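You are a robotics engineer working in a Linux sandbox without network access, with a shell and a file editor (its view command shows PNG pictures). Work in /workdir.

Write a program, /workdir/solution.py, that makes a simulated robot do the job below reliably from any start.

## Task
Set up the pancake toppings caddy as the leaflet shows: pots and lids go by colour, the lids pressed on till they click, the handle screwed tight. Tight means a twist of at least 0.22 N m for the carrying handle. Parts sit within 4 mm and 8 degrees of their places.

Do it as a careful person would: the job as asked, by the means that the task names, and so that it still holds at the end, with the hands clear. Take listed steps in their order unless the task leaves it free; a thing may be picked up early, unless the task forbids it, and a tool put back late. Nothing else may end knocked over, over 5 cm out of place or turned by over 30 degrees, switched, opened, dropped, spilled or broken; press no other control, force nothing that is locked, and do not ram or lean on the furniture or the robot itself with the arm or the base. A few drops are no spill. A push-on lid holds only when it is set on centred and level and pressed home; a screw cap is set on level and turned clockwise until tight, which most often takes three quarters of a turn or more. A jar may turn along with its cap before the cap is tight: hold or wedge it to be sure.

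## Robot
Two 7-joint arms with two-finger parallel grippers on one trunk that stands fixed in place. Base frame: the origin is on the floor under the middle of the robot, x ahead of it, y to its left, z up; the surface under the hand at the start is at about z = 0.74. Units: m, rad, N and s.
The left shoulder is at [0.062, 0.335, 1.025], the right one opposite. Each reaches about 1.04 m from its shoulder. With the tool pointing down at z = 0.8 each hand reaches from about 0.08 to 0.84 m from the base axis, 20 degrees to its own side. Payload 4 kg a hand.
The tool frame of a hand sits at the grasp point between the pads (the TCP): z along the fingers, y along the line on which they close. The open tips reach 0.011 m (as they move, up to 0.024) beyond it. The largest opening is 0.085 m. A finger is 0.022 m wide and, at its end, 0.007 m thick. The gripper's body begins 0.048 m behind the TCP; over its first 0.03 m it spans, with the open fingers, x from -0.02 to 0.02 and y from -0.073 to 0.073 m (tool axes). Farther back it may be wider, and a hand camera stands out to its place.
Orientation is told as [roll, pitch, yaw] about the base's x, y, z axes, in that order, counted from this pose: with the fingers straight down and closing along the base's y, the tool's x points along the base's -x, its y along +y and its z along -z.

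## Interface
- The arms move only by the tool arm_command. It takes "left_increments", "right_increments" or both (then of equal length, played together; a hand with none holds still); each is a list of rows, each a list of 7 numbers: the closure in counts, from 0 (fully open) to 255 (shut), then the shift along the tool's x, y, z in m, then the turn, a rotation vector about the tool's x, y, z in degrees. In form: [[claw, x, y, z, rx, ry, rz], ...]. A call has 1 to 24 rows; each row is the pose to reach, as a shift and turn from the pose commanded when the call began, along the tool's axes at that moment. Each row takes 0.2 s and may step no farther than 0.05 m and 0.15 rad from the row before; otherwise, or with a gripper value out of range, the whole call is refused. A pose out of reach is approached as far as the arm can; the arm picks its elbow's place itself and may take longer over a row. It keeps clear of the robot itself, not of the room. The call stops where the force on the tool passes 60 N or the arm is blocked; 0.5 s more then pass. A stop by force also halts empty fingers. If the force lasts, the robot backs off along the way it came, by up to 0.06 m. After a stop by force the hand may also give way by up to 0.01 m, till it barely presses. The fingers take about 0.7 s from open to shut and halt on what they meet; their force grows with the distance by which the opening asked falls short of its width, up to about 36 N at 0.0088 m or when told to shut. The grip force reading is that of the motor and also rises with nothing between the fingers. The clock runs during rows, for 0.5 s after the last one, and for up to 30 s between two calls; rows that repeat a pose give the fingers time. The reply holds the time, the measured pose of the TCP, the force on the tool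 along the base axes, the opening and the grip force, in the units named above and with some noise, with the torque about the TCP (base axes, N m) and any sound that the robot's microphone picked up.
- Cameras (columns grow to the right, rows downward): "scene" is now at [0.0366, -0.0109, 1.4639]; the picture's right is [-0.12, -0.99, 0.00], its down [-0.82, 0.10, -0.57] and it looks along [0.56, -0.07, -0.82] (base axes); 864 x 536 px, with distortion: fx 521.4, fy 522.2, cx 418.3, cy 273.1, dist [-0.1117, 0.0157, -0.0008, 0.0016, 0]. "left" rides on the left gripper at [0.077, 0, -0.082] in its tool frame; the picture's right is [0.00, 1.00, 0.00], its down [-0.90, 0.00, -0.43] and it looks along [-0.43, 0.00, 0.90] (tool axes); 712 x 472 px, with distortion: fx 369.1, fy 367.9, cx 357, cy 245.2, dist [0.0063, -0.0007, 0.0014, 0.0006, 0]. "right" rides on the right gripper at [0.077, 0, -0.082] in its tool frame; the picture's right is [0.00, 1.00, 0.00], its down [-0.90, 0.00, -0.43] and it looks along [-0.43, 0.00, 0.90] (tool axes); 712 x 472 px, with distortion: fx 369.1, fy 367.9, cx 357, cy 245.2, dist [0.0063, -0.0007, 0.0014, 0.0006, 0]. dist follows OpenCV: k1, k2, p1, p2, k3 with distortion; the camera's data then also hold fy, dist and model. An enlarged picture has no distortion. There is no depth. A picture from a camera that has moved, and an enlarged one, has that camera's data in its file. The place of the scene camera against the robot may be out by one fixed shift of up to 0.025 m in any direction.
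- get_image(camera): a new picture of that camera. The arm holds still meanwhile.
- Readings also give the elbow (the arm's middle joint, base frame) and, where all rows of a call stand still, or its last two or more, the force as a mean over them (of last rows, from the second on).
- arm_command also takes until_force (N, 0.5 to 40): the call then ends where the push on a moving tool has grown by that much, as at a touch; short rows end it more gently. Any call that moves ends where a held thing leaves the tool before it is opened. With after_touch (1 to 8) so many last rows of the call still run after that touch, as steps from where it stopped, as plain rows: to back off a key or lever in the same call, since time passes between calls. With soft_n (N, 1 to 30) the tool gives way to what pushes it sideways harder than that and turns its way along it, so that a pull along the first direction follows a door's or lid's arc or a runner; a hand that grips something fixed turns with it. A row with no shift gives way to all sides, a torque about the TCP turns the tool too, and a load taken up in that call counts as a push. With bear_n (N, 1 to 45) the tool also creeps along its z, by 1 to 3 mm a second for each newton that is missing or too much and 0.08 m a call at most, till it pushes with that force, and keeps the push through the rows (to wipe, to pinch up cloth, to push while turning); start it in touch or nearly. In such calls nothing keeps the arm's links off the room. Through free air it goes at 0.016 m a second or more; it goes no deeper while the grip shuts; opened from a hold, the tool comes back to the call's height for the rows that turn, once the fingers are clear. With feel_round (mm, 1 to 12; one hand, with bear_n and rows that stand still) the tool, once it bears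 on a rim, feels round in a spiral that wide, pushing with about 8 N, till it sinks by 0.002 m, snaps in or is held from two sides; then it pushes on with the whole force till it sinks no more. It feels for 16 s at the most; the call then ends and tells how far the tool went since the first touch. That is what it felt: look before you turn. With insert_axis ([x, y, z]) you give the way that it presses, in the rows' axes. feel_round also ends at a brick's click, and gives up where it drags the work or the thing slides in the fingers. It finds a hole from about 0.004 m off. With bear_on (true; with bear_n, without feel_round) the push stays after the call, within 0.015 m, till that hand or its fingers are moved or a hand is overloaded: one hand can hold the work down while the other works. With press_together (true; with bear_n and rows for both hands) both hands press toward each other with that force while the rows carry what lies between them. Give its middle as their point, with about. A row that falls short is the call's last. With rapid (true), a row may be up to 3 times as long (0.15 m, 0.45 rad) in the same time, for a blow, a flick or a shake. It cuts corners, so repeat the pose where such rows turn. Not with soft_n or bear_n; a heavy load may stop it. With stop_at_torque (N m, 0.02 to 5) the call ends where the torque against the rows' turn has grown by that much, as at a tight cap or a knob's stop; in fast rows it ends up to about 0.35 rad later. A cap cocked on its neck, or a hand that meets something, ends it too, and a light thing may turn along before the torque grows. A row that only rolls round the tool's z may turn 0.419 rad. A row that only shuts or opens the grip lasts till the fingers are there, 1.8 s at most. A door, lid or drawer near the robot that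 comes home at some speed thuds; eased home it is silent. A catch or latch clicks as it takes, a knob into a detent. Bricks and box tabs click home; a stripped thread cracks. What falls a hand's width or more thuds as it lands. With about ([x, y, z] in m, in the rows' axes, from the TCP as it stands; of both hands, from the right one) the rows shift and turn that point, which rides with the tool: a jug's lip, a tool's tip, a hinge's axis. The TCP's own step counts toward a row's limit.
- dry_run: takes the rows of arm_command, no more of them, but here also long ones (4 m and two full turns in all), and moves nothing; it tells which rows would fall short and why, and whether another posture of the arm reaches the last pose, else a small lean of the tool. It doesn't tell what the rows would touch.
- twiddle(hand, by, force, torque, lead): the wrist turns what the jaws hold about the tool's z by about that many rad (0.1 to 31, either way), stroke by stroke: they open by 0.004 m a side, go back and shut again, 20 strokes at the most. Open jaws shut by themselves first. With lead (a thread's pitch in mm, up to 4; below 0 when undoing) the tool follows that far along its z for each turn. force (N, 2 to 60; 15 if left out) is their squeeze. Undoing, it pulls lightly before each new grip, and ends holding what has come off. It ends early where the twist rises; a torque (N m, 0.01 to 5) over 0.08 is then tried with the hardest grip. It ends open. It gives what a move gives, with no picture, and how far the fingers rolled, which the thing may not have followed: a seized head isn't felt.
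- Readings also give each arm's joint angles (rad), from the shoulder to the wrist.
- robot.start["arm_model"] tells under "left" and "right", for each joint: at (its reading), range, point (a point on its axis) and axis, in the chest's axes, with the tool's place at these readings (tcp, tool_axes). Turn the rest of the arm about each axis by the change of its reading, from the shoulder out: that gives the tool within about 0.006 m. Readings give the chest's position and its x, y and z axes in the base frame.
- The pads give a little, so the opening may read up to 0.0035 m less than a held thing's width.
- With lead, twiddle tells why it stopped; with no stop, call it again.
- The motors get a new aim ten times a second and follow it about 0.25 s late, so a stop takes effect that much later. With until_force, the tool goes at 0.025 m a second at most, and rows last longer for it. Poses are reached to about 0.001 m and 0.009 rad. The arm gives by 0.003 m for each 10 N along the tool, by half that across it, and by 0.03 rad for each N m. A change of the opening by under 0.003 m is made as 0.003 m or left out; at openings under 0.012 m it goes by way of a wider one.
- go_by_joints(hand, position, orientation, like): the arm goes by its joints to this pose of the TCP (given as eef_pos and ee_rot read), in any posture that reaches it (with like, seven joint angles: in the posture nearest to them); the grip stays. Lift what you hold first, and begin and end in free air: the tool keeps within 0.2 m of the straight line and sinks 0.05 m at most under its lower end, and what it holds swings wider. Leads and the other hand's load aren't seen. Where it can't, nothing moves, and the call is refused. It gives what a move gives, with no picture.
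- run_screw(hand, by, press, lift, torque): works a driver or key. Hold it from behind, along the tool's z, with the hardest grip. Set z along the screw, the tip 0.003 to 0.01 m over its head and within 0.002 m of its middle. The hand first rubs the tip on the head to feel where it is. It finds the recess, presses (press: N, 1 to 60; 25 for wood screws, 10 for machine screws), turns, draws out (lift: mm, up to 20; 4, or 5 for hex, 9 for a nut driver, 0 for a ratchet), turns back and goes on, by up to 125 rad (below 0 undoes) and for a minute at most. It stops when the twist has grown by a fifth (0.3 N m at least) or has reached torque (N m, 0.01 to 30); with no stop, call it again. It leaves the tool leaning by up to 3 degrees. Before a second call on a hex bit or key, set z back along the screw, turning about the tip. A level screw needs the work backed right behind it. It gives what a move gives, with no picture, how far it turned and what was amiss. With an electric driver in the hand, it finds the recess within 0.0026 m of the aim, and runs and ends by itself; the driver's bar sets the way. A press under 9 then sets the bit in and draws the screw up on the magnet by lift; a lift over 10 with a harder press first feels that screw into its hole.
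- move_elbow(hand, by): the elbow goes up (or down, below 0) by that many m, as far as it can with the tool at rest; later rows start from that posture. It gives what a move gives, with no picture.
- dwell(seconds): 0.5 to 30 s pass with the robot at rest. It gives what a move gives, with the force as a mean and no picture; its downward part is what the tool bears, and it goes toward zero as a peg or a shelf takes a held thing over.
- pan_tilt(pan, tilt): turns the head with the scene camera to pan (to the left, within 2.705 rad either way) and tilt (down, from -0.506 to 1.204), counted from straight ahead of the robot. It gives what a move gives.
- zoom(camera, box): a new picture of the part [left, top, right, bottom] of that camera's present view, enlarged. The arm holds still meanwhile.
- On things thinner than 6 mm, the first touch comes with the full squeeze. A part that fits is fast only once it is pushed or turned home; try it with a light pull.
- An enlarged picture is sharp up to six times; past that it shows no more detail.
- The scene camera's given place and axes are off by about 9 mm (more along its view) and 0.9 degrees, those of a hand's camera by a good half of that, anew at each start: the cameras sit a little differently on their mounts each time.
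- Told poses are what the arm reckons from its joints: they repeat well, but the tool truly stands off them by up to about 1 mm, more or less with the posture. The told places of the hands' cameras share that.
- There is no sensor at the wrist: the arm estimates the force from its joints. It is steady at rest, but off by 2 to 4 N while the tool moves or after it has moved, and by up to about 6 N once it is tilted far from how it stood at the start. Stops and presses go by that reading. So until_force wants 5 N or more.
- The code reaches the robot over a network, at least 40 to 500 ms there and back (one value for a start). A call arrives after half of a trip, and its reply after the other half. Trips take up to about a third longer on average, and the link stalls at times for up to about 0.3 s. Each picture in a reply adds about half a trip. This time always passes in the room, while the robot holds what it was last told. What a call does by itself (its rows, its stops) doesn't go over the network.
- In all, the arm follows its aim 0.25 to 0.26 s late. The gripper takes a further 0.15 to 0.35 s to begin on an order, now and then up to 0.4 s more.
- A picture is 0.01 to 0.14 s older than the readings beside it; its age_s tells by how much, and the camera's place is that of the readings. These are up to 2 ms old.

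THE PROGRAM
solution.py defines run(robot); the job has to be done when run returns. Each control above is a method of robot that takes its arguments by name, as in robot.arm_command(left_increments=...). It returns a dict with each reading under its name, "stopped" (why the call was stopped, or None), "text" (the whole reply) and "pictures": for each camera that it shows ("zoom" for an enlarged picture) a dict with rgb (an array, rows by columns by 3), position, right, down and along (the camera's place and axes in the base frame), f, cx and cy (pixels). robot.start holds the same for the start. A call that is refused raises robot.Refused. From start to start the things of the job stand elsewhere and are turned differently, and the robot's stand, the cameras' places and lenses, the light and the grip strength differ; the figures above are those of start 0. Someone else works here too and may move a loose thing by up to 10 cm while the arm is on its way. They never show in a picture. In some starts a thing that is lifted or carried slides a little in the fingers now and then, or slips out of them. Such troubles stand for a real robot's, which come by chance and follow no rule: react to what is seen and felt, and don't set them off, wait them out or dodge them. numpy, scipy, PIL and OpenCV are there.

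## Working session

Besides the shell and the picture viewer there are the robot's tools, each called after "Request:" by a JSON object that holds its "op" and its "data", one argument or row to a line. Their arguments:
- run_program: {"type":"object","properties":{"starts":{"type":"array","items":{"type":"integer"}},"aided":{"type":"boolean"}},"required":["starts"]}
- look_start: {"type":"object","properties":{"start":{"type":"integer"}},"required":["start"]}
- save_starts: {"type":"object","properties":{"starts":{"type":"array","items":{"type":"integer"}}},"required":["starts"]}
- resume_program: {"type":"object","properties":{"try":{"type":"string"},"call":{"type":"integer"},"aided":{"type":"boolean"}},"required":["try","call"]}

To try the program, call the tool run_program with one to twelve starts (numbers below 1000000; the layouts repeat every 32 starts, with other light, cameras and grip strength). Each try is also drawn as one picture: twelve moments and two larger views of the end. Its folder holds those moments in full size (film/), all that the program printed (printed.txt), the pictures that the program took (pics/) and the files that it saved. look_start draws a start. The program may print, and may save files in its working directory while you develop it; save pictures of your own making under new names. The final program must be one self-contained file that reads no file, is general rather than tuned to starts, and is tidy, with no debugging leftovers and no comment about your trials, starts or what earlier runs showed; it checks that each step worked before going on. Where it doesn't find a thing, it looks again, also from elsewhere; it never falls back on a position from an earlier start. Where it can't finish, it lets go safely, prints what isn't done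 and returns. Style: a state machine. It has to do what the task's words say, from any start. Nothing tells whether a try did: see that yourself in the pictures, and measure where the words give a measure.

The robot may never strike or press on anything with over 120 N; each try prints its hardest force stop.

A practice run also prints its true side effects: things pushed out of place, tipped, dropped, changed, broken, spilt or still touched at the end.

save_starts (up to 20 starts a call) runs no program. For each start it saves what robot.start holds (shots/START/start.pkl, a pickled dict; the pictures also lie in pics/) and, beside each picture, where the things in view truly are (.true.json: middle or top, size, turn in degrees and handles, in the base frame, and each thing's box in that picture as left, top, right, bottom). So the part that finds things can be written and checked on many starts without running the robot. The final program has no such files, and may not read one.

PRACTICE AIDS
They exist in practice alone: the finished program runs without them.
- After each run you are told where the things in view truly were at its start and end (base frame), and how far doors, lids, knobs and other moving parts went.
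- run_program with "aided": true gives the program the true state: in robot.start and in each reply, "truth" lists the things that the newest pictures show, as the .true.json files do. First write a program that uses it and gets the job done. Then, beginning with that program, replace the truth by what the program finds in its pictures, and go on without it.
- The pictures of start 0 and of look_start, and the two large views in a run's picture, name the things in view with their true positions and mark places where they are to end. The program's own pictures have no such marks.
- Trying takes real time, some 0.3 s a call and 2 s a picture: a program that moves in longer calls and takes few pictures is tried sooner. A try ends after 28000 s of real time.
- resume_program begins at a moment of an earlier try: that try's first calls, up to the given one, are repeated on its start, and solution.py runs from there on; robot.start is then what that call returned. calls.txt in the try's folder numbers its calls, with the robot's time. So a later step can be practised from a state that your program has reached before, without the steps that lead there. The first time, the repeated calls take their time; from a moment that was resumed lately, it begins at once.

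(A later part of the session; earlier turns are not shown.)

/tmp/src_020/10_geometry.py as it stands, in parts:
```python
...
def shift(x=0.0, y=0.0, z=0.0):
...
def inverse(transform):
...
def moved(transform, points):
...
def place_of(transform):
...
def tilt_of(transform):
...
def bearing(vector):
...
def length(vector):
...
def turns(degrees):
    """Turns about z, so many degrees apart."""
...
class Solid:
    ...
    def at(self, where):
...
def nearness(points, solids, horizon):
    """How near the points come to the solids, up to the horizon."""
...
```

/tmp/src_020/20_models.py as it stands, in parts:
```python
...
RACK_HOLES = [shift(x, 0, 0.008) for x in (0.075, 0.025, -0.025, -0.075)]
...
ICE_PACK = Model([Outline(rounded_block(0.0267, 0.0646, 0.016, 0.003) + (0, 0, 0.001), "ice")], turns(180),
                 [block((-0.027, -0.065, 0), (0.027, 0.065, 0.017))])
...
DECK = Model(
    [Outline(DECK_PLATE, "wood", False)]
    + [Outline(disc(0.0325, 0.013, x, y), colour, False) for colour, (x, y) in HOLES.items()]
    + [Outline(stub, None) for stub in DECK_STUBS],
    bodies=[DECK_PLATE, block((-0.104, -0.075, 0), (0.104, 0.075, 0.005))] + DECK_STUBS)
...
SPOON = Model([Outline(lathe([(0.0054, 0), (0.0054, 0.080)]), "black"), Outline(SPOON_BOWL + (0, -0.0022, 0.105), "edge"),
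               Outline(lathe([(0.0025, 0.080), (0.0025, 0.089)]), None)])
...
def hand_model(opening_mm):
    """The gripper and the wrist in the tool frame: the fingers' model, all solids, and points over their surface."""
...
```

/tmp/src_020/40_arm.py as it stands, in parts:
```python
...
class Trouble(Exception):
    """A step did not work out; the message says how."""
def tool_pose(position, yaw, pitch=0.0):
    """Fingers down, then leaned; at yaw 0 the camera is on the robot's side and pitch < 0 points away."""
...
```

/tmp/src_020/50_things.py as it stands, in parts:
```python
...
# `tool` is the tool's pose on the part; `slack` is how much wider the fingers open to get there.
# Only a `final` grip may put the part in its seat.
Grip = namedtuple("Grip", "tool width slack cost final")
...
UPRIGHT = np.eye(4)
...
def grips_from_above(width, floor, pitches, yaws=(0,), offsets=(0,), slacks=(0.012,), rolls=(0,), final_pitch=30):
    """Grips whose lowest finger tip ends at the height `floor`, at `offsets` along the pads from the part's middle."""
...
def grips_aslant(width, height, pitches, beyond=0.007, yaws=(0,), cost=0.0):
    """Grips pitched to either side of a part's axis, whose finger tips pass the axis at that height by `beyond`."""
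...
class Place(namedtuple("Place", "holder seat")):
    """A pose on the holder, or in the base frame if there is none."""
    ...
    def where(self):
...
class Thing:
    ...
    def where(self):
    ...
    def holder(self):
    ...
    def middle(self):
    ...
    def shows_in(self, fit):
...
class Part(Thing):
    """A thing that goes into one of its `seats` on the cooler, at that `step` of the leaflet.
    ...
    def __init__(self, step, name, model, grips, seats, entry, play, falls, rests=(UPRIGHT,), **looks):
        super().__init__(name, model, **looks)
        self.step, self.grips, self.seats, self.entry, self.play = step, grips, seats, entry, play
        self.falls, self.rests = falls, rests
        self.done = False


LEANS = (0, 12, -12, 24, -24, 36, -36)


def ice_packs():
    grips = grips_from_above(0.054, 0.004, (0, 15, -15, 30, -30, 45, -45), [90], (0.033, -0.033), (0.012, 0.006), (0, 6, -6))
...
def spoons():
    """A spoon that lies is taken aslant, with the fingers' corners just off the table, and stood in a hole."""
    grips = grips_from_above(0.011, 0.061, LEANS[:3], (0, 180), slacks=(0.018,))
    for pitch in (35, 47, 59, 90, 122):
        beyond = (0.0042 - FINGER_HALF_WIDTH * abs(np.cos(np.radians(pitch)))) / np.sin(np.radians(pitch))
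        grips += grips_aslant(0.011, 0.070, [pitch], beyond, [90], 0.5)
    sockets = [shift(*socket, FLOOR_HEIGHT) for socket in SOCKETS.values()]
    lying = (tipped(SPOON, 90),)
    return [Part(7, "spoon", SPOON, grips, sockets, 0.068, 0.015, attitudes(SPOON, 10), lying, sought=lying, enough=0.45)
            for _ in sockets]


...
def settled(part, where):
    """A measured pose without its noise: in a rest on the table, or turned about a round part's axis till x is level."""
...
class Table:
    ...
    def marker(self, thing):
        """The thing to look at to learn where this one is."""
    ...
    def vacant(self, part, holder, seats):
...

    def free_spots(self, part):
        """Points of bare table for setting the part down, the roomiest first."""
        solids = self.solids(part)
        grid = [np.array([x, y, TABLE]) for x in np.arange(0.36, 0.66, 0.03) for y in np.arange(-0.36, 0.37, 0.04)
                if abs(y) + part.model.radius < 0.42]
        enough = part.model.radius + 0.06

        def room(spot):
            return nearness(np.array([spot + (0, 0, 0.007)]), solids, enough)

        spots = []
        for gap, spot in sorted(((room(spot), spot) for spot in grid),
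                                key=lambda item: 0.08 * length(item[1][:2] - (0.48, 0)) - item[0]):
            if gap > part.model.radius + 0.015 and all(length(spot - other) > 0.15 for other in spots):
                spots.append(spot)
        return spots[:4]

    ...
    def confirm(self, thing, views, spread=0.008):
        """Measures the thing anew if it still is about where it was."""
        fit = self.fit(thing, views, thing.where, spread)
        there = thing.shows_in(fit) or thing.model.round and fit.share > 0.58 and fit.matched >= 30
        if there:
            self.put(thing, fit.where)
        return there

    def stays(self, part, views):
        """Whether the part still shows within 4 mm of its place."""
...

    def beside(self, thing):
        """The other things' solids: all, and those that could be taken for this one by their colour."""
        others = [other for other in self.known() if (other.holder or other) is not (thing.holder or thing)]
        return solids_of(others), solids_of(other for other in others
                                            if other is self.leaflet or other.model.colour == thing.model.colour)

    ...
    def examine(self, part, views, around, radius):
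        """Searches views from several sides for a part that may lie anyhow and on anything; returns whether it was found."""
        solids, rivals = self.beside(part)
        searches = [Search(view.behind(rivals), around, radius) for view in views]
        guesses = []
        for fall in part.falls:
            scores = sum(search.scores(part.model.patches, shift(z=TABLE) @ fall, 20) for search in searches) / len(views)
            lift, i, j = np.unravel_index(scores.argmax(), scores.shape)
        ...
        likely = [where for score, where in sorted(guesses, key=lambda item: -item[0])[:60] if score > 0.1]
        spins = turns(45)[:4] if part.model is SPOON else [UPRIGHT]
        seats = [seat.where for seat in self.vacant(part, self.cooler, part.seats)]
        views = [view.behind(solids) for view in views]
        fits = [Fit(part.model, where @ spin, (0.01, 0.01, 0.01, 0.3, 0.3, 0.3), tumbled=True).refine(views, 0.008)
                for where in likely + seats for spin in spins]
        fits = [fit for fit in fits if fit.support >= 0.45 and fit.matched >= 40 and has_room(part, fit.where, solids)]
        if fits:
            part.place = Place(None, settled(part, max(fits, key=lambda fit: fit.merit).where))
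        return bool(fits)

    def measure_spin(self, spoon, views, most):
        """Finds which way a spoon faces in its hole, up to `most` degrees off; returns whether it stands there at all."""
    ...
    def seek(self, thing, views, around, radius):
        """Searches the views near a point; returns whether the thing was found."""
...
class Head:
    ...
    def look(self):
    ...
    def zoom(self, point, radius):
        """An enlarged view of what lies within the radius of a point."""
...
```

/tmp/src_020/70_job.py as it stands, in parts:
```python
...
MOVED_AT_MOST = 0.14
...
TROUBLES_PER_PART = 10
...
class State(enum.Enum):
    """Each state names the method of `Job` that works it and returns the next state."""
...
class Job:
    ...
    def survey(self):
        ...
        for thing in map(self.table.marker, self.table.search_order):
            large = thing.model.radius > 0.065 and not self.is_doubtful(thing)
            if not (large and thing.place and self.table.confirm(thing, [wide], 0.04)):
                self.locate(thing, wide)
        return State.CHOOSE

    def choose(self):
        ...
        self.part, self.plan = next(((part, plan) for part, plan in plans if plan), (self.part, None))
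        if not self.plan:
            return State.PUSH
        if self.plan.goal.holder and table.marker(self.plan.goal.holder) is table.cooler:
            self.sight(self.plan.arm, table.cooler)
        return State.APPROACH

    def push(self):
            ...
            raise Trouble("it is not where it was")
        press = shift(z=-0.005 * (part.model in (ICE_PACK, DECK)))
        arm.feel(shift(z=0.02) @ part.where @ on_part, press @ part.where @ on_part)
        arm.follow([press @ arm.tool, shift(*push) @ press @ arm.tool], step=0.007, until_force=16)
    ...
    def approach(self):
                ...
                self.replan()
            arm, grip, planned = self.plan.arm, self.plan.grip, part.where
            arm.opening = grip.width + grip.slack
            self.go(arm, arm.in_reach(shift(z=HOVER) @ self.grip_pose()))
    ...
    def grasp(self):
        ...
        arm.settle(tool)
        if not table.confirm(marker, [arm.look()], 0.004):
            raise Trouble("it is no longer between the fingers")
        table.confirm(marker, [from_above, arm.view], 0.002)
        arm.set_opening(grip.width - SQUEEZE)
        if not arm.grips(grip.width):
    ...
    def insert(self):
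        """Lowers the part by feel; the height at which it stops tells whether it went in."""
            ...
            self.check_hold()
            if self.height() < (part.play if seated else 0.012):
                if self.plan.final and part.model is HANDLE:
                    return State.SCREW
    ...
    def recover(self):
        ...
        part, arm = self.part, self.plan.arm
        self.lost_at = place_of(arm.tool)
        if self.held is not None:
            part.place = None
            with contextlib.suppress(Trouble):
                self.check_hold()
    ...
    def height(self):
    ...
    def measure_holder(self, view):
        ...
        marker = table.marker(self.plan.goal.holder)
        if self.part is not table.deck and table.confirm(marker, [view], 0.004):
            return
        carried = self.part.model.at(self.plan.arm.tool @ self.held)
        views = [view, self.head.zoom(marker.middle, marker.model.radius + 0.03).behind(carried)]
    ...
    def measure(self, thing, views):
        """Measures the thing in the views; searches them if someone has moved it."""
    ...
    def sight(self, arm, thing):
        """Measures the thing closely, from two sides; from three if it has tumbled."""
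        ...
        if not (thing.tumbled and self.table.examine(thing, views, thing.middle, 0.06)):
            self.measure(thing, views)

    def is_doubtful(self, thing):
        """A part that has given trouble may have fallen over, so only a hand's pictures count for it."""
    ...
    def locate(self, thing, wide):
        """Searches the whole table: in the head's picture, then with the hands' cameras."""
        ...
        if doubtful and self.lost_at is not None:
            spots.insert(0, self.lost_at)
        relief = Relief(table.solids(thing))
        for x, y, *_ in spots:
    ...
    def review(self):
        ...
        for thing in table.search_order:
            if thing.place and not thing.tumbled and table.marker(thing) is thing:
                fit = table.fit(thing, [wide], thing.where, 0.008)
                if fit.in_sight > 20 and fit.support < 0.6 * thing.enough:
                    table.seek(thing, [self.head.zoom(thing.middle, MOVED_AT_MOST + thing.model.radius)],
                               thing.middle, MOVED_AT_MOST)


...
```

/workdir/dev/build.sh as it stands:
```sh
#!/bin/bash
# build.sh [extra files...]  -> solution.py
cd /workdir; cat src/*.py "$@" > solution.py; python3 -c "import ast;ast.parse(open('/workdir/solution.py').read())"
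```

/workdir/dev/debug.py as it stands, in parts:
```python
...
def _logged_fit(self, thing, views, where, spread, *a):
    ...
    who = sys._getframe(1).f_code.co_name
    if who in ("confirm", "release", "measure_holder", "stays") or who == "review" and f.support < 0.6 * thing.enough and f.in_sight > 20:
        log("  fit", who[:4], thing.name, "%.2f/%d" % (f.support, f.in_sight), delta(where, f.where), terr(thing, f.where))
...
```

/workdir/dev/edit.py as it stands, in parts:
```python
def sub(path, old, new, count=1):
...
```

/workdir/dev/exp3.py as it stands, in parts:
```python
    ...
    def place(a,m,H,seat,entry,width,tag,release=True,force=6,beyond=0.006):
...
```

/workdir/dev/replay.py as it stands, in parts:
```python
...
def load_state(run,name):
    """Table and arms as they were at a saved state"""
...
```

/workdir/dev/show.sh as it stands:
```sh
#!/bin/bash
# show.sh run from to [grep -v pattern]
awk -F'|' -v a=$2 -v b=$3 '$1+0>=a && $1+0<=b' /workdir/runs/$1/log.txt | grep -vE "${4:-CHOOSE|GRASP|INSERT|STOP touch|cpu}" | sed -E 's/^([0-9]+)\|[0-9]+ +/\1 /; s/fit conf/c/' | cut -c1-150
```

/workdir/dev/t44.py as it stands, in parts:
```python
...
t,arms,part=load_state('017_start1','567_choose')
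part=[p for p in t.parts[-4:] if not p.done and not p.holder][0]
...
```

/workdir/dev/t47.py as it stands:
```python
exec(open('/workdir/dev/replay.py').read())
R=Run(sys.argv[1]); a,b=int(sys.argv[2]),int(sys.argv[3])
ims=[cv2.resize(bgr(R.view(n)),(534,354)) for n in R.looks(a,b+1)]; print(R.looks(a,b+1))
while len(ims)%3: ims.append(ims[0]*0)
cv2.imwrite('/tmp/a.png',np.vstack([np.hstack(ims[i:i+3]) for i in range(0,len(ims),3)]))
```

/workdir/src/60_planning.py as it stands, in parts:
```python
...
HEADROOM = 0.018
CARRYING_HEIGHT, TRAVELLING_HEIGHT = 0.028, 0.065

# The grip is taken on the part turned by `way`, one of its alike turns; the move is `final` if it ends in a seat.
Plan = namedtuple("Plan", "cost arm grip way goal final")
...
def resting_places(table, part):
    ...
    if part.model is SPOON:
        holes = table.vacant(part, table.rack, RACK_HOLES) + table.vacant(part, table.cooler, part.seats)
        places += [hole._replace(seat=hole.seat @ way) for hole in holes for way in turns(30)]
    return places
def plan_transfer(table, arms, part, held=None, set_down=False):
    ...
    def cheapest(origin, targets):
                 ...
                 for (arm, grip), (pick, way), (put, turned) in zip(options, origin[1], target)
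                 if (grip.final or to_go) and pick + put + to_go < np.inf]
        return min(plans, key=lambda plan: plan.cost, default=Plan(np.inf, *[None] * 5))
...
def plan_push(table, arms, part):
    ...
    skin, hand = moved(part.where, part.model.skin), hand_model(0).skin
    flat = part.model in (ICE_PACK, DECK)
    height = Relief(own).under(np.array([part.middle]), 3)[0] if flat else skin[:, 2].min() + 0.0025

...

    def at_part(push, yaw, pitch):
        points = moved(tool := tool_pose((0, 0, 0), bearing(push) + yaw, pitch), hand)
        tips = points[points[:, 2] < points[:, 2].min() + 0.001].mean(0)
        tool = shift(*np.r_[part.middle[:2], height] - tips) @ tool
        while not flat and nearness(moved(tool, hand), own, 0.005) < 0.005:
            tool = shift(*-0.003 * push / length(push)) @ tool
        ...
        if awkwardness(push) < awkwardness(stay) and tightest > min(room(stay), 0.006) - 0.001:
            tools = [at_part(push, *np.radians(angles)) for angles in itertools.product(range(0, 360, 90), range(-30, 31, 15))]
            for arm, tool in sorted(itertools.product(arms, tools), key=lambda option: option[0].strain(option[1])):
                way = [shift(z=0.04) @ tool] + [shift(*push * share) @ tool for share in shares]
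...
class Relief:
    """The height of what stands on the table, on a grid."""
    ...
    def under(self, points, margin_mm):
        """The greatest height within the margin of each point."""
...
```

```bash
cd /workdir; cat > /tmp/e.py <<'EOF'
exec(open('/workdir/dev/edit.py').read())
# grips
sub('50_things.py','''    grips = grips_from_above(0.011, 0.061, LEANS[:3], (0, 180), slacks=(0.018,))
''','''    grips = (grips_from_above(0.011, 0.061, LEANS[:3], (0, 180), slacks=(0.018,))
             + [grip._replace(cost=1.5) for grip in grips_from_above(0.011, 0.061, [0], (20, -20, 160, 200), slacks=(0.018,))])
''')
sub('50_things.py','''# Only a `final` grip may put the part in its seat.''','''# Only a `final` grip may put the part in its seat or take it out of a holder.''')
sub('60_planning.py','''                 if (grip.final or to_go) and pick + put + to_go < np.inf]''',
'''                 if (grip.final or to_go and not origin[0].holder) and pick + put + to_go < np.inf]''')
sub('50_things.py','''    def free_spots(self, part):''','''    def holes(self, spoon):
        """Where a spoon can stand."""
        return self.vacant(spoon, self.rack, RACK_HOLES) + self.vacant(spoon, self.cooler, spoon.seats)

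    def free_spots(self, part):''')
sub('60_planning.py','''        holes = table.vacant(part, table.rack, RACK_HOLES) + table.vacant(part, table.cooler, part.seats)
        places += [hole._replace(seat=hole.seat @ way) for hole in holes for way in turns(30)]''',
'''        places += [hole._replace(seat=hole.seat @ way) for hole in table.holes(part) for way in turns(30)]''')
# confirm keeps a lying spoon's pose
sub('50_things.py','''        """Measures the thing anew if it still is about where it was."""
        fit = self.fit(thing, views, thing.where, spread)
        there = thing.shows_in(fit) or thing.model.round and fit.share > 0.58 and fit.matched >= 30
        if there:
''','''        """Whether the thing still is about where it was; measures it anew, but for a spoon, whose ends show too poorly."""
        fit = self.fit(thing, views, thing.where, spread)
        there = thing.shows_in(fit) or thing.model.round and fit.share > 0.58 and fit.matched >= 30
        if there and thing.model is not SPOON:
''')
sub('50_things.py','''        spins = turns(45)[:4] if part.model is SPOON else [UPRIGHT]
''','''        spins, enough = (turns(45)[:4], 0.56) if part.model is SPOON else ([UPRIGHT], 0.45)
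''')
sub('50_things.py','''if fit.support >= 0.45 and fit.matched >= 40''','''if fit.support >= enough and fit.matched >= 40''')
# push
sub('60_planning.py','''    flat = part.model in (ICE_PACK, DECK)
''','''    flat = part.model in FLAT
''')
sub('60_planning.py','''CARRYING_HEIGHT, TRAVELLING_HEIGHT = 0.028, 0.065
''','''CARRYING_HEIGHT, TRAVELLING_HEIGHT = 0.028, 0.065
FLAT = (ICE_PACK, DECK, SPOON)
''')
sub('70_job.py','''(part.model in (ICE_PACK, DECK)))
        arm.feel''','''(part.model in FLAT))
        arm.feel''')
# holder sighted in approach
sub('70_job.py','''        if not self.plan:
            return State.PUSH
        if self.plan.goal.holder and table.marker(self.plan.goal.holder) is table.cooler:
            self.sight(self.plan.arm, table.cooler)
        return State.APPROACH
''','''        return State.APPROACH if self.plan else State.PUSH
''')
sub('70_job.py','''            arm, grip, planned = self.plan.arm, self.plan.grip, part.where
''','''            arm, grip, holder, planned = self.plan.arm, self.plan.grip, self.plan.goal.holder, part.where
            if holder and table.marker(holder) is not table.deck:
                self.sight(arm, holder)
''')
sub('70_job.py','''        if self.part is not table.deck and table.confirm(marker, [view], 0.004):
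            return
''','''        if marker is table.rack or self.part is table.deck:
            if table.stays(marker, [view]):
                return
        elif table.confirm(marker, [view], 0.004):
            return
''')
sub('70_job.py','''            if self.height() < (part.play if seated else 0.012):
''','''            if self.height() < (0.003 if sunk > 0.005 else part.play if seated else 0.012):
''')
EOF
python3 /tmp/e.py; cat dev/t44.py; cat dev/t50.py; cat dev/drops.py; grep -h "lean sank" runs/019*/log.txt | awk '{print $4, $6}' | awk '$1>3' | tr '\n' ';'
```

```text
exec(open('/workdir/dev/replay.py').read())
import time
t,arms,part=load_state('017_start1','567_choose')
part=[p for p in t.parts[-4:] if not p.done and not p.holder][0]
rng=np.random.default_rng(int(sys.argv[1])); solids=t.solids(part); n=0
im=np.full((700,1200,3),255,np.uint8)
def px(p): return np.int32(np.c_[600-np.array(p)[:,1]*1000,1000-np.array(p)[:,0]*1000])
for so in solids: cv2.polylines(im,[cv2.convexHull(px(so.points))],True,(160,160,160))
while n<int(sys.argv[2]):
    w=level((rng.uniform(0.3,0.9),rng.uniform(-0.2,0.5),TABLE),rng.uniform(0,7))@part.rests[0]
    near=nearness(moved(w,SPOON.skin),solids,0.1)
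    if near<0 or near>0.025 and w[0,3]<0.8: continue
    n+=1; part.place=Place(None,w); out=[]; t0=time.time()
    for k in range(5):
        p=plan_transfer(t,arms,part)
        if p: break
        d=plan_push(t,arms,part)
        if not d: break
        a=part.middle; part.place=Place(None,shift(*d[2])@part.where); cv2.arrowedLine(im,*px([a,part.middle]),(0,0,0))
    cv2.polylines(im,[px(moved(w,[(0,0,0),(0,0,0.12)]))],False,(0,0,255) if not p else (0,150,0) if k<1 else (255,0,0),2)
    print('%d%s:%.0fs'%(k,'' if p else 'NONE',time.time()-t0),end=' ')
cv2.imwrite('/tmp/a.png',im[:,:900])
exec(open('/workdir/dev/replay.py').read())
import time
R=Run('018_start9'); t,arms,part=load_state('018_start9','484_recover')
for n,around,rad in ((495,(0.6365,0.1193),0.2),(502,(0.6434,0.1463),0.06),(514,(0.6988,0.1557),0.2),(522,(0.3025,-0.51),0.2),(535,(0.45,0.3),0.2)):
    part.place=None; t0=time.time()
    r=t.examine(part,[R.view(k) for k in R.looks(n-12,n+1)[-3:]],np.array(around),rad)
    print(n,r,r and (np.round((part.middle-(0.643,0.142,0.802))*1000),np.degrees(tilt_of(part.where)).round()),'%.0fs'%(time.time()-t0))
    if r:
        t0=time.time(); p=plan_transfer(t,arms,part); print('   ',p and (p.arm.name,desc(part.where@p.way@p.grip.tool),p.final,round(p.cost,1)),'%.0fs'%(time.time()-t0))


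# ---- practice drops: the gripper is opened in mid-carry ----
_rng = np.random.default_rng(); _travel = Job.travel
def _dropping(self, arm, goal):
    part = self.part
    if self.held is None or arm is not self.plan.arm or apart(arm.tool, goal) < 0.08 or self.troubles[part] or getattr(part, "dropped", False):
        return _travel(self, arm, goal)
    part.dropped = True
    if _rng.random() > DROP.get(part.step, 0): return _travel(self, arm, goal)
    way = route(arm, goal, arm.hand.skin, moved(self.held, part.model.skin), self.table.solids())
    poses, last = [], arm.tool
    for t in way: poses += between(last, t, 0.03, 0.14); last = t
    cut = int(len(poses) * _rng.uniform(*DROP.get("range", (0.1, 1.0))))
    head, tail = poses[:max(cut - 12, 0)], poses[max(cut - 12, 0):cut + 4]
    if head: arm.move(head, step=0.031, angle_step=0.141)
    back = inverse(arm.tool); first_open = max(min(cut, 12) - 2, 0)
    claw = lambda w: float(np.clip(round(255 * (1 - w / FULL_OPENING)), 0, 255))
    rows = [[claw(arm.opening if i < first_open else self.plan.grip.width + 0.008), *s[:3].tolist(), *np.degrees(s[3:]).tolist()] for i, s in enumerate(to_step(back @ t) for t in tail)]
    self.link.call("arm_command", **{arm.name + "_increments": rows}); arm.command([arm.tool] * 3); arm.set_opening(arm.opening)
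    log("DROPPED", part.name, "%d/%d" % (cut, len(poses)), mm(place_of(poses[min(cut, len(poses) - 1)] @ self.held)))
    raise Trouble("practice drop")
Job.travel = _dropping
6.6 11.1;3.5 -1.5;3.7 -0.6;
```

```bash
cd /workdir; cat > /tmp/e.py <<'EOF'
exec(open('/workdir/dev/edit.py').read())
sub('50_things.py','''        seats = [seat.where for seat in self.vacant(part, self.cooler, part.seats)]
''','''        seats = self.holes(part) if part.model is SPOON else self.vacant(part, self.cooler, part.seats)
''')
sub('50_things.py','''                for where in likely + seats for spin in spins]''','''                for where in likely + [seat.where for seat in seats] for spin in spins]''')
sub('50_things.py','''        if fits:
            part.place = Place(None, settled(part, max(fits, key=lambda fit: fit.merit).where))
        return bool(fits)
''','''        if not fits:
            return False
        part.place = Place(None, settled(part, max(fits, key=lambda fit: fit.merit).where))
        for hole in seats if part.model is SPOON and tilt_of(part.where) < 0.2 else []:
            if length(moved(part.where, (0, 0, 0.02))[:2] - hole.where[:2, 3]) < 0.007:
                part.place = hole
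                self.measure_spin(part, views, 180)
        return True
''')
sub('70_job.py','''            self.measure(thing, views)

    def is_doubtful''','''            self.measure(self.table.marker(thing), views)

    def is_doubtful''')
sub('70_job.py','''            large = thing.model.radius > 0.065 and not self.is_doubtful(thing)
            if not (large and thing.place and self.table.confirm(thing, [wide], 0.04)):
                self.locate(thing, wide)
''','''            if self.is_doubtful(thing):
                known = thing.place and thing is not self.part
            else:
                known = thing.place and thing.model.radius > 0.065 and self.table.confirm(thing, [wide], 0.04)
            if not known:
                self.locate(thing, wide)
''')
sub('70_job.py','''            spots.insert(0, self.lost_at)
''','''            spots = sorted([self.lost_at] + spots, key=lambda spot: length(spot[:2] - self.lost_at[:2]))
''')
sub('70_job.py','''        self.lost_at = place_of(arm.tool)
        if self.held is not None:
''','''        self.lost_at = place_of(arm.tool)
        part.shun(self.plan.grip)
        if self.held is not None:
''')
sub('50_things.py','''        self.done = False

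''','''        self.done = False

    def shun(self, grip):
        """Makes a grip that has given trouble less likely to be chosen again."""
        self.grips = [each._replace(cost=each.cost + 0.5) if each is grip else each for each in self.grips]

''')
EOF
python3 /tmp/e.py; python3 dev/t44.py 1 24
```

```text
0:5s 0:5s 0:4s 0:4s 1:8s 0:4s 0:5s 0:4s 0:4s 1:9s 0:5s 0:4s 2NONE:13s 0:4s 0:4s 0:4s 0:4s 2:13s 0:4s 1NONE:9s 0:4s 0:4s 0:4s 2NONE:13s 
```

View /tmp/a.png

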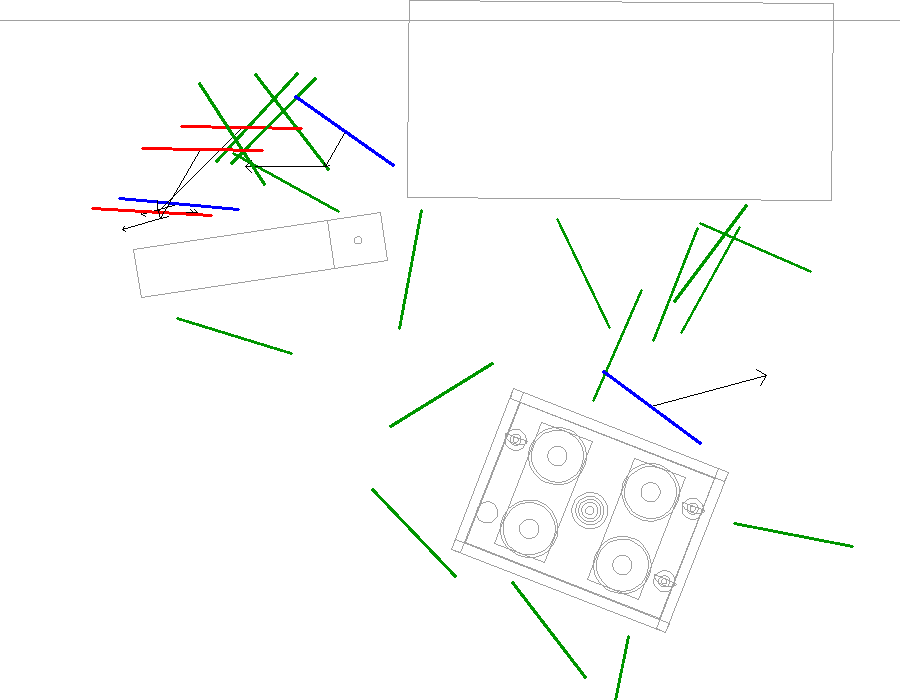

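```bash
cd /workdir; python3 dev/t52.py 019_start3 841_choose; cat > /tmp/cfg.py <<'EOF'
DROP = {7: 0.4, "range": (0.3, 0.98)}; TROUBLES_PER_PART = 6
EOF
dev/build.sh dev/debug.py /tmp/cfg.py dev/drops.py
```

```text
[ 0.5489 -0.1556  0.7454] None
None
```

Request:
{"op": "run_program", "data": {
  "starts": [37,35,39,46],
  "aided": true
}}

```text
start 37: the program ran to its end; ended at 1478 s after 694 calls; force stops 0; side effects: none; picture: runs/022_start37/film.png
truly, at the start (base frame, m): marble cooler middle [0.53, -0.108, 0.783], turned 4.0 degrees; ice pack middle [0.735, 0.03, 0.748], turned 0.0 degrees; ice pack middle [0.719, -0.151, 0.748], turned 177.0 degrees; sour cream pot middle [0.801, -0.377, 0.766], turned 112.0 degrees; apple sauce pot middle [0.613, -0.259, 0.766], turned -85.0 degrees; chives pot middle [0.694, -0.307, 0.766], turned -78.0 degrees; cranberry pot middle [0.615, -0.367, 0.766], turned -88.0 degrees; caddy deck middle [0.408, 0.212, 0.754], turned -139.0 degrees; topping spoon middle [0.696, 0.373, 0.809], turned -83.0 degrees; topping spoon middle [0.703, 0.323, 0.809], turned -83.0 degrees; topping spoon middle [0.709, 0.273, 0.809], turned -83.0 degrees; topping spoon middle [0.715, 0.224, 0.809], turned -83.0 degrees; blue pot lid middle [0.76, -0.528, 0.752], turned 174.0 degrees; yellow pot lid middle [0.534, -0.342, 0.752], turned -100.0 degrees; green pot lid middle [0.621, -0.463, 0.752], turned 119.0 degrees; red pot lid middle [0.526, -0.256, 0.752], turned -91.0 degrees
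truly, at the end (base frame, m): marble cooler middle [0.529, -0.108, 0.783], turned 4.0 degrees; sour cream pot middle [0.58, -0.145, 0.797], turned 76.0 degrees; apple sauce pot middle [0.481, -0.15, 0.797], turned -69.0 degrees; chives pot middle [0.576, -0.067, 0.797], turned -45.0 degrees; cranberry pot middle [0.475, -0.073, 0.797], turned -112.0 degrees; caddy deck middle [0.528, -0.109, 0.799], turned -176.0 degrees; topping spoon middle [0.431, -0.076, 0.815], turned -176.0 degrees; topping spoon middle [0.436, -0.154, 0.815], turned -179.0 degrees; topping spoon middle [0.621, -0.064, 0.815], turned -177.0 degrees; topping spoon middle [0.625, -0.142, 0.815], turned -176.0 degrees; blue pot lid middle [0.58, -0.145, 0.828], turned -162.0 degrees; yellow pot lid middle [0.481, -0.15, 0.828], turned -78.0 degrees; green pot lid middle [0.576, -0.067, 0.828], turned 163.0 degrees; red pot lid middle [0.475, -0.073, 0.828], turned -128.0 degrees; carrying handle middle [0.529, -0.108, 0.846], turned 103.0 degrees; sieve disc middle [0.53, 0.545, 0.75], turned -90.0 degrees
yellow pot: it is no longer between the fingers
green lid: it is no longer between the fingers
spoon: practice drop
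The caddy is set up.

start 35: the program ran to its end; ended at 1857 s after 754 calls; force stops 0; side effects: none; picture: runs/022_start35/film.png
truly, at the start (base frame, m): marble cooler middle [0.582, -0.031, 0.783], turned -102.0 degrees; ice pack middle [0.735, 0.087, 0.748], turned 0.0 degrees; ice pack middle [0.735, -0.08, 0.748], turned 0.0 degrees; sour cream pot middle [0.708, -0.293, 0.766], turned 16.0 degrees; apple sauce pot middle [0.54, -0.21, 0.766], turned -98.0 degrees; chives pot middle [0.701, -0.216, 0.766], turned -88.0 degrees; cranberry pot middle [0.619, -0.304, 0.766], turned -74.0 degrees; caddy deck middle [0.466, 0.266, 0.754], turned 18.0 degrees; topping spoon middle [0.745, 0.436, 0.809], turned -87.0 degrees; topping spoon middle [0.747, 0.386, 0.809], turned -87.0 degrees; topping spoon middle [0.75, 0.336, 0.809], turned -87.0 degrees; topping spoon middle [0.752, 0.286, 0.809], turned -87.0 degrees; blue pot lid middle [0.892, -0.339, 0.752], turned -65.0 degrees; yellow pot lid middle [0.528, -0.299, 0.752], turned -50.0 degrees; green pot lid middle [0.694, -0.45, 0.752], turned -75.0 degrees; red pot lid middle [0.331, -0.202, 0.752], turned -127.0 degrees
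truly, at the end (base frame, m): marble cooler middle [0.583, -0.03, 0.783], turned -102.0 degrees; sour cream pot middle [0.533, -0.071, 0.797], turned 51.0 degrees; apple sauce pot middle [0.555, 0.027, 0.797], turned -47.0 degrees; chives pot middle [0.609, -0.087, 0.797], turned -55.0 degrees; cranberry pot middle [0.631, 0.01, 0.797], turned -52.0 degrees; caddy deck middle [0.582, -0.03, 0.799], turned 77.0 degrees; topping spoon middle [0.543, 0.249, 0.746], turned -30.0 degrees; topping spoon middle [0.747, 0.386, 0.809], turned -87.0 degrees; topping spoon middle [0.75, 0.336, 0.809], turned -87.0 degrees; topping spoon middle [0.752, 0.286, 0.809], turned -87.0 degrees; blue pot lid middle [0.533, -0.071, 0.828], turned 23.0 degrees; yellow pot lid middle [0.555, 0.027, 0.828], turned 14.0 degrees; green pot lid middle [0.609, -0.087, 0.828], turned -72.0 degrees; red pot lid middle [0.631, 0.01, 0.828], turned -71.0 degrees; carrying handle middle [0.583, -0.03, 0.846], turned 142.0 degrees; end cap middle [0.505, 0.495, 0.748], turned -90.0 degrees
yellow pot: it is no longer between the fingers
spoon: practice drop
spoon: the fingers shut to 6 mm
spoon: the fingers shut to 6 mm
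spoon: the fingers shut to 6 mm
spoon: the fingers shut to 6 mm
spoon: the fingers shut to 6 mm
Not done: spoon, spoon, spoon, spoon

start 39: the program ran to its end; ended at 2114 s after 809 calls; force stops 0; side effects: none; picture: runs/022_start39/film.png
truly, at the start (base frame, m): marble cooler middle [0.451, -0.018, 0.783], turned 26.0 degrees; ice pack middle [0.729, 0.069, 0.748], turned 3.0 degrees; ice pack middle [0.652, 0.063, 0.748], turned -178.0 degrees; sour cream pot middle [0.764, -0.306, 0.766], turned -98.0 degrees; apple sauce pot middle [0.588, -0.21, 0.766], turned 82.0 degrees; chives pot middle [0.675, -0.168, 0.766], turned -96.0 degrees; cranberry pot middle [0.601, -0.316, 0.766], turned -108.0 degrees; caddy deck middle [0.456, 0.259, 0.754], turned -78.0 degrees; topping spoon middle [0.699, 0.443, 0.809], turned -90.0 degrees; topping spoon middle [0.699, 0.393, 0.809], turned -90.0 degrees; topping spoon middle [0.699, 0.343, 0.809], turned -90.0 degrees; topping spoon middle [0.698, 0.293, 0.809], turned -90.0 degrees; blue pot lid middle [0.699, -0.428, 0.752], turned -169.0 degrees; yellow pot lid middle [0.472, -0.368, 0.752], turned -57.0 degrees; green pot lid middle [0.606, -0.445, 0.752], turned -81.0 degrees; red pot lid middle [0.448, -0.205, 0.752], turned -179.0 degrees
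truly, at the end (base frame, m): marble cooler middle [0.451, -0.018, 0.783], turned 26.0 degrees; sour cream pot middle [0.514, -0.031, 0.797], turned -105.0 degrees; apple sauce pot middle [0.424, -0.075, 0.797], turned 107.0 degrees; chives pot middle [0.478, 0.039, 0.797], turned -72.0 degrees; cranberry pot middle [0.389, -0.005, 0.797], turned -113.0 degrees; caddy deck middle [0.451, -0.018, 0.799], turned -154.0 degrees; topping spoon middle [0.384, -0.095, 0.815], turned -154.0 degrees; topping spoon middle [0.35, -0.025, 0.815], turned -154.0 degrees; topping spoon middle [0.554, -0.011, 0.815], turned -153.0 degrees; topping spoon middle [0.519, 0.059, 0.815], turned -154.0 degrees; blue pot lid middle [0.514, -0.031, 0.828], turned -141.0 degrees; yellow pot lid middle [0.424, -0.075, 0.828], turned -15.0 degrees; green pot lid middle [0.478, 0.039, 0.828], turned -18.0 degrees; red pot lid middle [0.389, -0.005, 0.828], turned -152.0 degrees; carrying handle middle [0.451, -0.018, 0.846], turned 1.0 degrees; end cap middle [0.505, 0.495, 0.748], turned -90.0 degrees
handle: it is no longer between the fingers
spoon: practice drop
spoon: it is no longer between the fingers
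spoon: practice drop
The caddy is set up.

start 46: the program ran to its end; ended at 1502 s after 781 calls; force stops 0; side effects: none; picture: runs/022_start46/film.png
truly, at the start (base frame, m): marble cooler middle [0.555, -0.077, 0.783], turned 90.0 degrees; ice pack middle [0.898, 0.244, 0.748], turned -19.0 degrees; ice pack middle [0.726, -0.069, 0.748], turned -4.0 degrees; sour cream pot middle [0.855, -0.397, 0.766], turned 89.0 degrees; apple sauce pot middle [0.613, -0.264, 0.766], turned -76.0 degrees; chives pot middle [0.73, -0.256, 0.766], turned -107.0 degrees; cranberry pot middle [0.596, -0.38, 0.766], turned -87.0 degrees; caddy deck middle [0.456, 0.26, 0.754], turned 80.0 degrees; topping spoon middle [0.713, 0.363, 0.809], turned -92.0 degrees; topping spoon middle [0.711, 0.313, 0.809], turned -92.0 degrees; topping spoon middle [0.71, 0.263, 0.809], turned -92.0 degrees; topping spoon middle [0.708, 0.213, 0.809], turned -92.0 degrees; blue pot lid middle [0.709, -0.474, 0.752], turned 165.0 degrees; yellow pot lid middle [0.421, -0.249, 0.752], turned -80.0 degrees; green pot lid middle [0.523, -0.462, 0.752], turned -100.0 degrees; red pot lid middle [0.526, -0.257, 0.752], turned -91.0 degrees
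truly, at the end (base frame, m): marble cooler middle [0.555, -0.077, 0.783], turned 90.0 degrees; ice pack middle [0.555, -0.127, 0.762], turned 90.0 degrees; ice pack middle [0.555, -0.027, 0.762], turned -89.0 degrees; sour cream pot middle [0.515, -0.126, 0.797], turned 147.0 degrees; apple sauce pot middle [0.515, -0.027, 0.797], turned -124.0 degrees; chives pot middle [0.593, -0.127, 0.797], turned -154.0 degrees; cranberry pot middle [0.593, -0.027, 0.797], turned -34.0 degrees; caddy deck middle [0.555, -0.077, 0.799], turned 90.0 degrees; topping spoon middle [0.593, -0.171, 0.815], turned 90.0 degrees; topping spoon middle [0.515, -0.172, 0.815], turned 89.0 degrees; topping spoon middle [0.515, 0.019, 0.815], turned 90.0 degrees; topping spoon middle [0.594, 0.018, 0.815], turned 90.0 degrees; blue pot lid middle [0.515, -0.126, 0.828], turned -166.0 degrees; yellow pot lid middle [0.515, -0.027, 0.828], turned -91.0 degrees; green pot lid middle [0.593, -0.127, 0.828], turned -76.0 degrees; red pot lid middle [0.593, -0.027, 0.828], turned -75.0 degrees
red pot: the fingers touched something on the way down
yellow pot: it is no longer between the fingers
spoon: practice drop
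spoon: it is no longer between the fingers
spoon: it is no longer between the fingers
The caddy is set up.
```

```bash
cd /workdir; for r in 37 35 39 46; do echo == $r; grep -B4 -E "TROUBLE (it is no longer|the fingers touched)" runs/022_start$r/log.txt | sed -E 's/^([0-9]+)\|[0-9]+ +/\1 /; s/fit conf/c/' | grep -vE "GRASP|cpu|^--" | cut -c1-140; done; echo; grep -B9 -m2 "shut to 6" runs/022_start35/log.txt | cut -c1-150
```

```text
== 37
193 APPROACH yellow pot right cost 0.5 w52 yaw -168 lean 0 final True from (613.5 -259.2 766.0) to (480.6 -150.3 771.0)
197 c yellow pot 0.83/81 (0.3 1.1 0.0)3.7d T(0.8 0.9 0.0)
204 c yellow pot 0.46/120 (-0.6 -0.1 0.0)4.0d T(0.2 0.7 0.0)
204 TROUBLE it is no longer between the fingers
397 APPROACH green lid right cost 1.8 w19 yaw 165 lean 0 final True from (620.6 -462.9 752.0) to (576.0 -64.9 816.0)
399 c green lid 0.98/84 (1.0 0.4 0.0)4.2d T(0.6 0.6 0.0)
402 c green lid 0.00/78 (0.0 0.0 0.0)0.0d T(22.6 -46.4 0.0)
402 TROUBLE it is no longer between the fingers
== 35
213 APPROACH yellow pot right cost 0.7 w52 yaw -160 lean 0 final True from (539.2 -211.6 766.0) to (555.0 27.4 771.0)
217 c yellow pot 0.89/85 (0.1 1.1 0.0)7.2d T(-0.7 -0.4 0.0)
223 c yellow pot 0.00/129 (0.7 -2.2 0.0)0.3d T(-67.0 4.4 0.0)
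223 TROUBLE it is no longer between the fingers
== 39
143 c handle 0.76/71 (-0.6 -0.2 -0.0)0.5d 
150 c handle 0.05/79 (2.8 -0.2 0.0)1.5d 
150 TROUBLE it is no longer between the fingers
543 c spoon 0.74/102 (1.4 3.1 0.0)0.4d C(1.1 3.1 -0.6) tilt 90/90 z6
549 c spoon 0.22/73 (0.3 0.2 0.0)0.1d C(0.5 0.1 -0.6) tilt 90/90 z6
549 TROUBLE it is no longer between the fingers
== 46
265 APPROACH red pot right cost 0.9 w52 yaw 177 lean 0 final True from (595.8 -381.7 766.0) to (593.9 -27.3 771.0)
267 c red pot 0.99/76 (0.0 1.1 -0.0)3.9d T(-0.1 -0.6 0.0)
269 arm_command STOP touch  
269 TROUBLE the fingers touched something on the way down
313 APPROACH yellow pot right cost 0.8 w52 yaw -177 lean 0 final True from (612.7 -265.0 766.0) to (515.3 -27.2 771.0)
315 c yellow pot 0.86/77 (0.1 0.7 0.0)2.1d T(-0.2 -0.3 0.0)
322 c yellow pot 0.47/109 (-0.6 0.2 0.0)1.6d T(-0.8 -0.1 0.0)
322 TROUBLE it is no longer between the fingers
710 APPROACH spoon left cost 3.7 w11 yaw -92 lean 12 final True from (712.5 362.5 809.3) to (592.7 -172.0 754.0)
713 c spoon rack 0.73/264 (0.3 0.1 0.0)0.0d 
720 c spoon rack 0.62/94 (0.2 -0.8 0.0)0.3d 
720 TROUBLE it is no longer between the fingers
726 APPROACH spoon left cost 4.2 w11 yaw -92 lean 12 final True from (712.2 363.5 809.3) to (593.3 -172.0 754.0)
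729 c spoon rack 0.75/264 (0.3 -1.0 0.0)0.2d 
733 c spoon rack 0.65/113 (-0.2 0.0 0.0)0.1d 
733 TROUBLE it is no longer between the fingers

558|1096 CHOOSE spoon 
559|1096 APPROACH spoon left cost 15.0 w11 yaw -120 lean 55 final False from (540.0 240.0 745.4) to (744.7 436.9 748.0)
565|1111   exam spoon 0.06 (540.0 240.0) True (536.3 241.4 745.4) C(0.3 0.4 -0.6) tilt 90/90 z6
570|1153   fit conf spoon rack 0.87/727 (1.2 -0.1 -0.0)0.1d 
573|1163   fit conf spoon 0.98/119 (0.0 -0.6 -0.0)0.1d C(0.4 -0.3 -0.6) tilt 90/90 z6
573|1163   cpu 29
573|1163 GRASP spoon 
580|1170   fit conf spoon 0.97/129 (-0.1 -1.0 -0.0)0.1d C(0.1 -0.6 -0.6) tilt 90/90 z6
580|1170   fit conf spoon 0.96/249 (-0.0 -0.9 -0.0)0.0d C(0.2 -0.5 -0.6) tilt 90/90 z6
581|1173 TROUBLE the fingers shut to 6 mm
--
600|1244 CHOOSE spoon 
601|1244 APPROACH spoon left cost 15.5 w11 yaw -118 lean 55 final False from (537.0 242.2 745.4) to (744.7 436.9 748.0)
607|1284   exam spoon 0.06 (537.0 242.2) True (537.1 242.6 745.4) C(0.1 0.6 -0.6) tilt 90/90 z6
612|1326   fit conf spoon rack 0.89/723 (1.1 -0.1 -0.0)0.1d 
615|1333   fit conf spoon 0.98/121 (0.9 -1.0 -0.0)0.2d C(0.8 -0.2 -0.6) tilt 90/90 z6
615|1333   cpu 31
615|1333 GRASP spoon 
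622|1340   fit conf spoon 0.96/134 (0.1 -1.5 -0.0)0.3d C(-0.2 -0.7 -0.6) tilt 90/90 z6
622|1340   fit conf spoon 0.94/253 (0.2 -1.4 0.0)0.3d C(0.1 -0.6 -0.6) tilt 90/90 z6
623|1343 TROUBLE the fingers shut to 6 mm
```

```bash
cd /workdir; dev/show.sh 022_start46 269 300 | grep -E "red pot" | head -5; python3 dev/t47.py 022_start39 543 549; cat > dev/t62.py <<'EOF'
exec(open('/workdir/dev/replay.py').read())
t,arms,part=load_state('019_start3','841_choose'); part=[p for p in t.parts if not p.done and p.place and not p.holder][0]
solids=t.solids(part); skin=moved(part.where,part.model.skin); hand=hand_model(0).skin
print('room',nearness(skin,solids,0.07), moved(inverse(t.cooler.where),part.middle))
h=Relief(part.model.at(part.where)).under(np.array([part.middle]),3)[0]
for yaw in range(0,180,30):
    o=[]
    for pitch in (-45,-30,-15,0,15,30,45):
        points = moved(tool := tool_pose((0, 0, 0), np.radians(yaw-12), np.radians(pitch)), hand)
        tips = points[points[:, 2] < points[:, 2].min() + 0.001].mean(0)
        tool = shift(*np.r_[part.middle[:2], h] - tips) @ tool
        o.append('%5.1f'%(1000*nearness(moved(tool,hand),solids,0.02)))
    print(yaw-12,*o)
EOF
python3 dev/t62.py
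```

```text
269 RECOVER red pot 
271 SURVEY red pot 
277 cand red pot None 0.79/24@(591.1 -446.3)T(-0.9 0.7 0.0) 0.05/24@(609.3 -460.6)
283 exam red pot 0.2 (595.8 -380.6) True (591.8 -447.0 766.0) T(-0.2 -0.0 0.0)
287 c red pot 1.00/172 (-0.1 -0.1 0.0)0.3d T(-0.4 -0.1 0.0)
[543, 549]
room -0.0005259296667332845 [-0.1285  0.0065  0.0054]
-12  -4.7  -5.5  -3.6  -3.8  -3.7  -5.2  -7.2
18  -3.3  -4.6  -4.8  -4.7  -5.0  -4.6 -12.7
48  -3.8  -4.7  -5.0  -4.0  -4.5  -6.5 -21.2
78  -2.1  -4.4  -5.0  -0.4  -3.2  -6.5 -13.4
108  -3.8  -4.7  -4.9  -4.0  -4.5  -6.5 -16.0
138  -3.6  -4.6  -4.8  -4.7  -5.0  -5.4 -17.7
```

View /tmp/a.png

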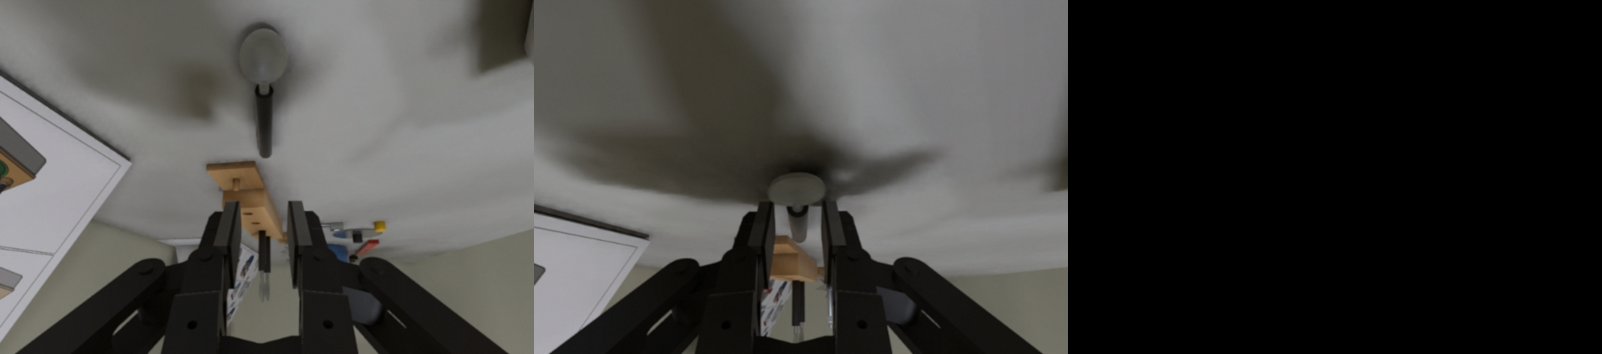

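```bash
cd /workdir; cat > /tmp/e.py <<'EOF'
exec(open('/workdir/dev/edit.py').read())
sub('50_things.py','''    for pitch in (35, 47, 59, 90, 122):
''','''    for pitch, height in ((35, 0.060), (47, 0.064), (59, 0.066), (90, 0.068), (122, 0.068)):
''')
sub('50_things.py','grips_aslant(0.011, 0.070, [pitch]','grips_aslant(0.011, height, [pitch]')
sub('50_things.py','''    def beside(self, thing):''','''    def is_gone(self, thing, views, spread):
        """Whether the views plainly show that the thing has left its place."""
        fit = self.fit(thing, views, thing.where, spread)
        return fit.in_sight > 20 and fit.support < 0.6 * thing.enough

    def beside(self, thing):''')
sub('70_job.py','''        if not table.confirm(marker, [arm.look()], 0.004):
            raise Trouble("it is no longer between the fingers")
        table.confirm(marker, [from_above, arm.view], 0.002)
''','''        if marker.model is not SPOON:
            if not table.confirm(marker, [arm.look()], 0.004) and table.is_gone(marker, [arm.view], 0.004):
                raise Trouble("it is no longer between the fingers")
            table.confirm(marker, [from_above, arm.view], 0.002)
''')
sub('70_job.py','''            if thing.place and not thing.tumbled and table.marker(thing) is thing:
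                fit = table.fit(thing, [wide], thing.where, 0.008)
                if fit.in_sight > 20 and fit.support < 0.6 * thing.enough:
                    table.seek(thing, [self.head.zoom(thing.middle, MOVED_AT_MOST + thing.model.radius)],
                               thing.middle, MOVED_AT_MOST)
''','''            if thing.place and not thing.tumbled and table.marker(thing) is thing and table.is_gone(thing, [wide], 0.008):
                zoomed = self.head.zoom(thing.middle, MOVED_AT_MOST + thing.model.radius)
                table.seek(thing, [zoomed], thing.middle, MOVED_AT_MOST)
''')
sub('60_planning.py','''    def at_part(push, yaw, pitch):
        points = moved(tool := tool_pose((0, 0, 0), bearing(push) + yaw, pitch), hand)
        tips = points[points[:, 2] < points[:, 2].min() + 0.001].mean(0)
        tool = shift(*np.r_[part.middle[:2], height] - tips) @ tool
''','''    def at_part(push, yaw, pitch, ahead):
        points = moved(tool := tool_pose((0, 0, 0), bearing(push) + yaw, pitch), hand)
        tips = points[points[:, 2] < points[:, 2].min() + 0.001].mean(0)
        tool = shift(*np.r_[part.middle[:2], height] - tips + ahead * push / length(push)) @ tool
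''')
sub('60_planning.py','''            tools = [at_part(push, *np.radians(angles)) for angles in itertools.product(range(0, 360, 90), range(-30, 31, 15))]
''','''            tools = [at_part(push, *np.radians(angles), ahead) for ahead in (0, 0.005)[:1 + flat]
                     for angles in itertools.product(range(0, 360, 90), range(-30, 31, 15))]
''')
EOF
python3 /tmp/e.py; sed -i 's/if who in ("confirm", "release", "measure_holder", "stays") or who == "review"/if who in ("confirm", "release", "measure_holder", "stays") or who == "is_gone"/' dev/debug.py; python3 dev/t52.py 019_start3 841_choose; python3 dev/t44.py 1 12; echo; grep -h "fit conf spoon rack" runs/022*/log.txt | awk '{split($6,a,"/"); if (a[1]<0.75) print $6}' | tr '\n' ' '
```

```text
[ 0.5489 -0.1556  0.7454] None
('right', 'y75/l0', array([-0.0207, -0.0773,  0.    ]))
0:4s 0:4s 0:5s 0:4s 1:9s 0:4s 0:4s 0:4s 0:4s 1:8s 0:4s 0:4s 
0.71/169 0.73/264 0.62/94 0.65/113 
```

```bash
cd /workdir; dev/build.sh dev/debug.py
```

```text
(no output)
```

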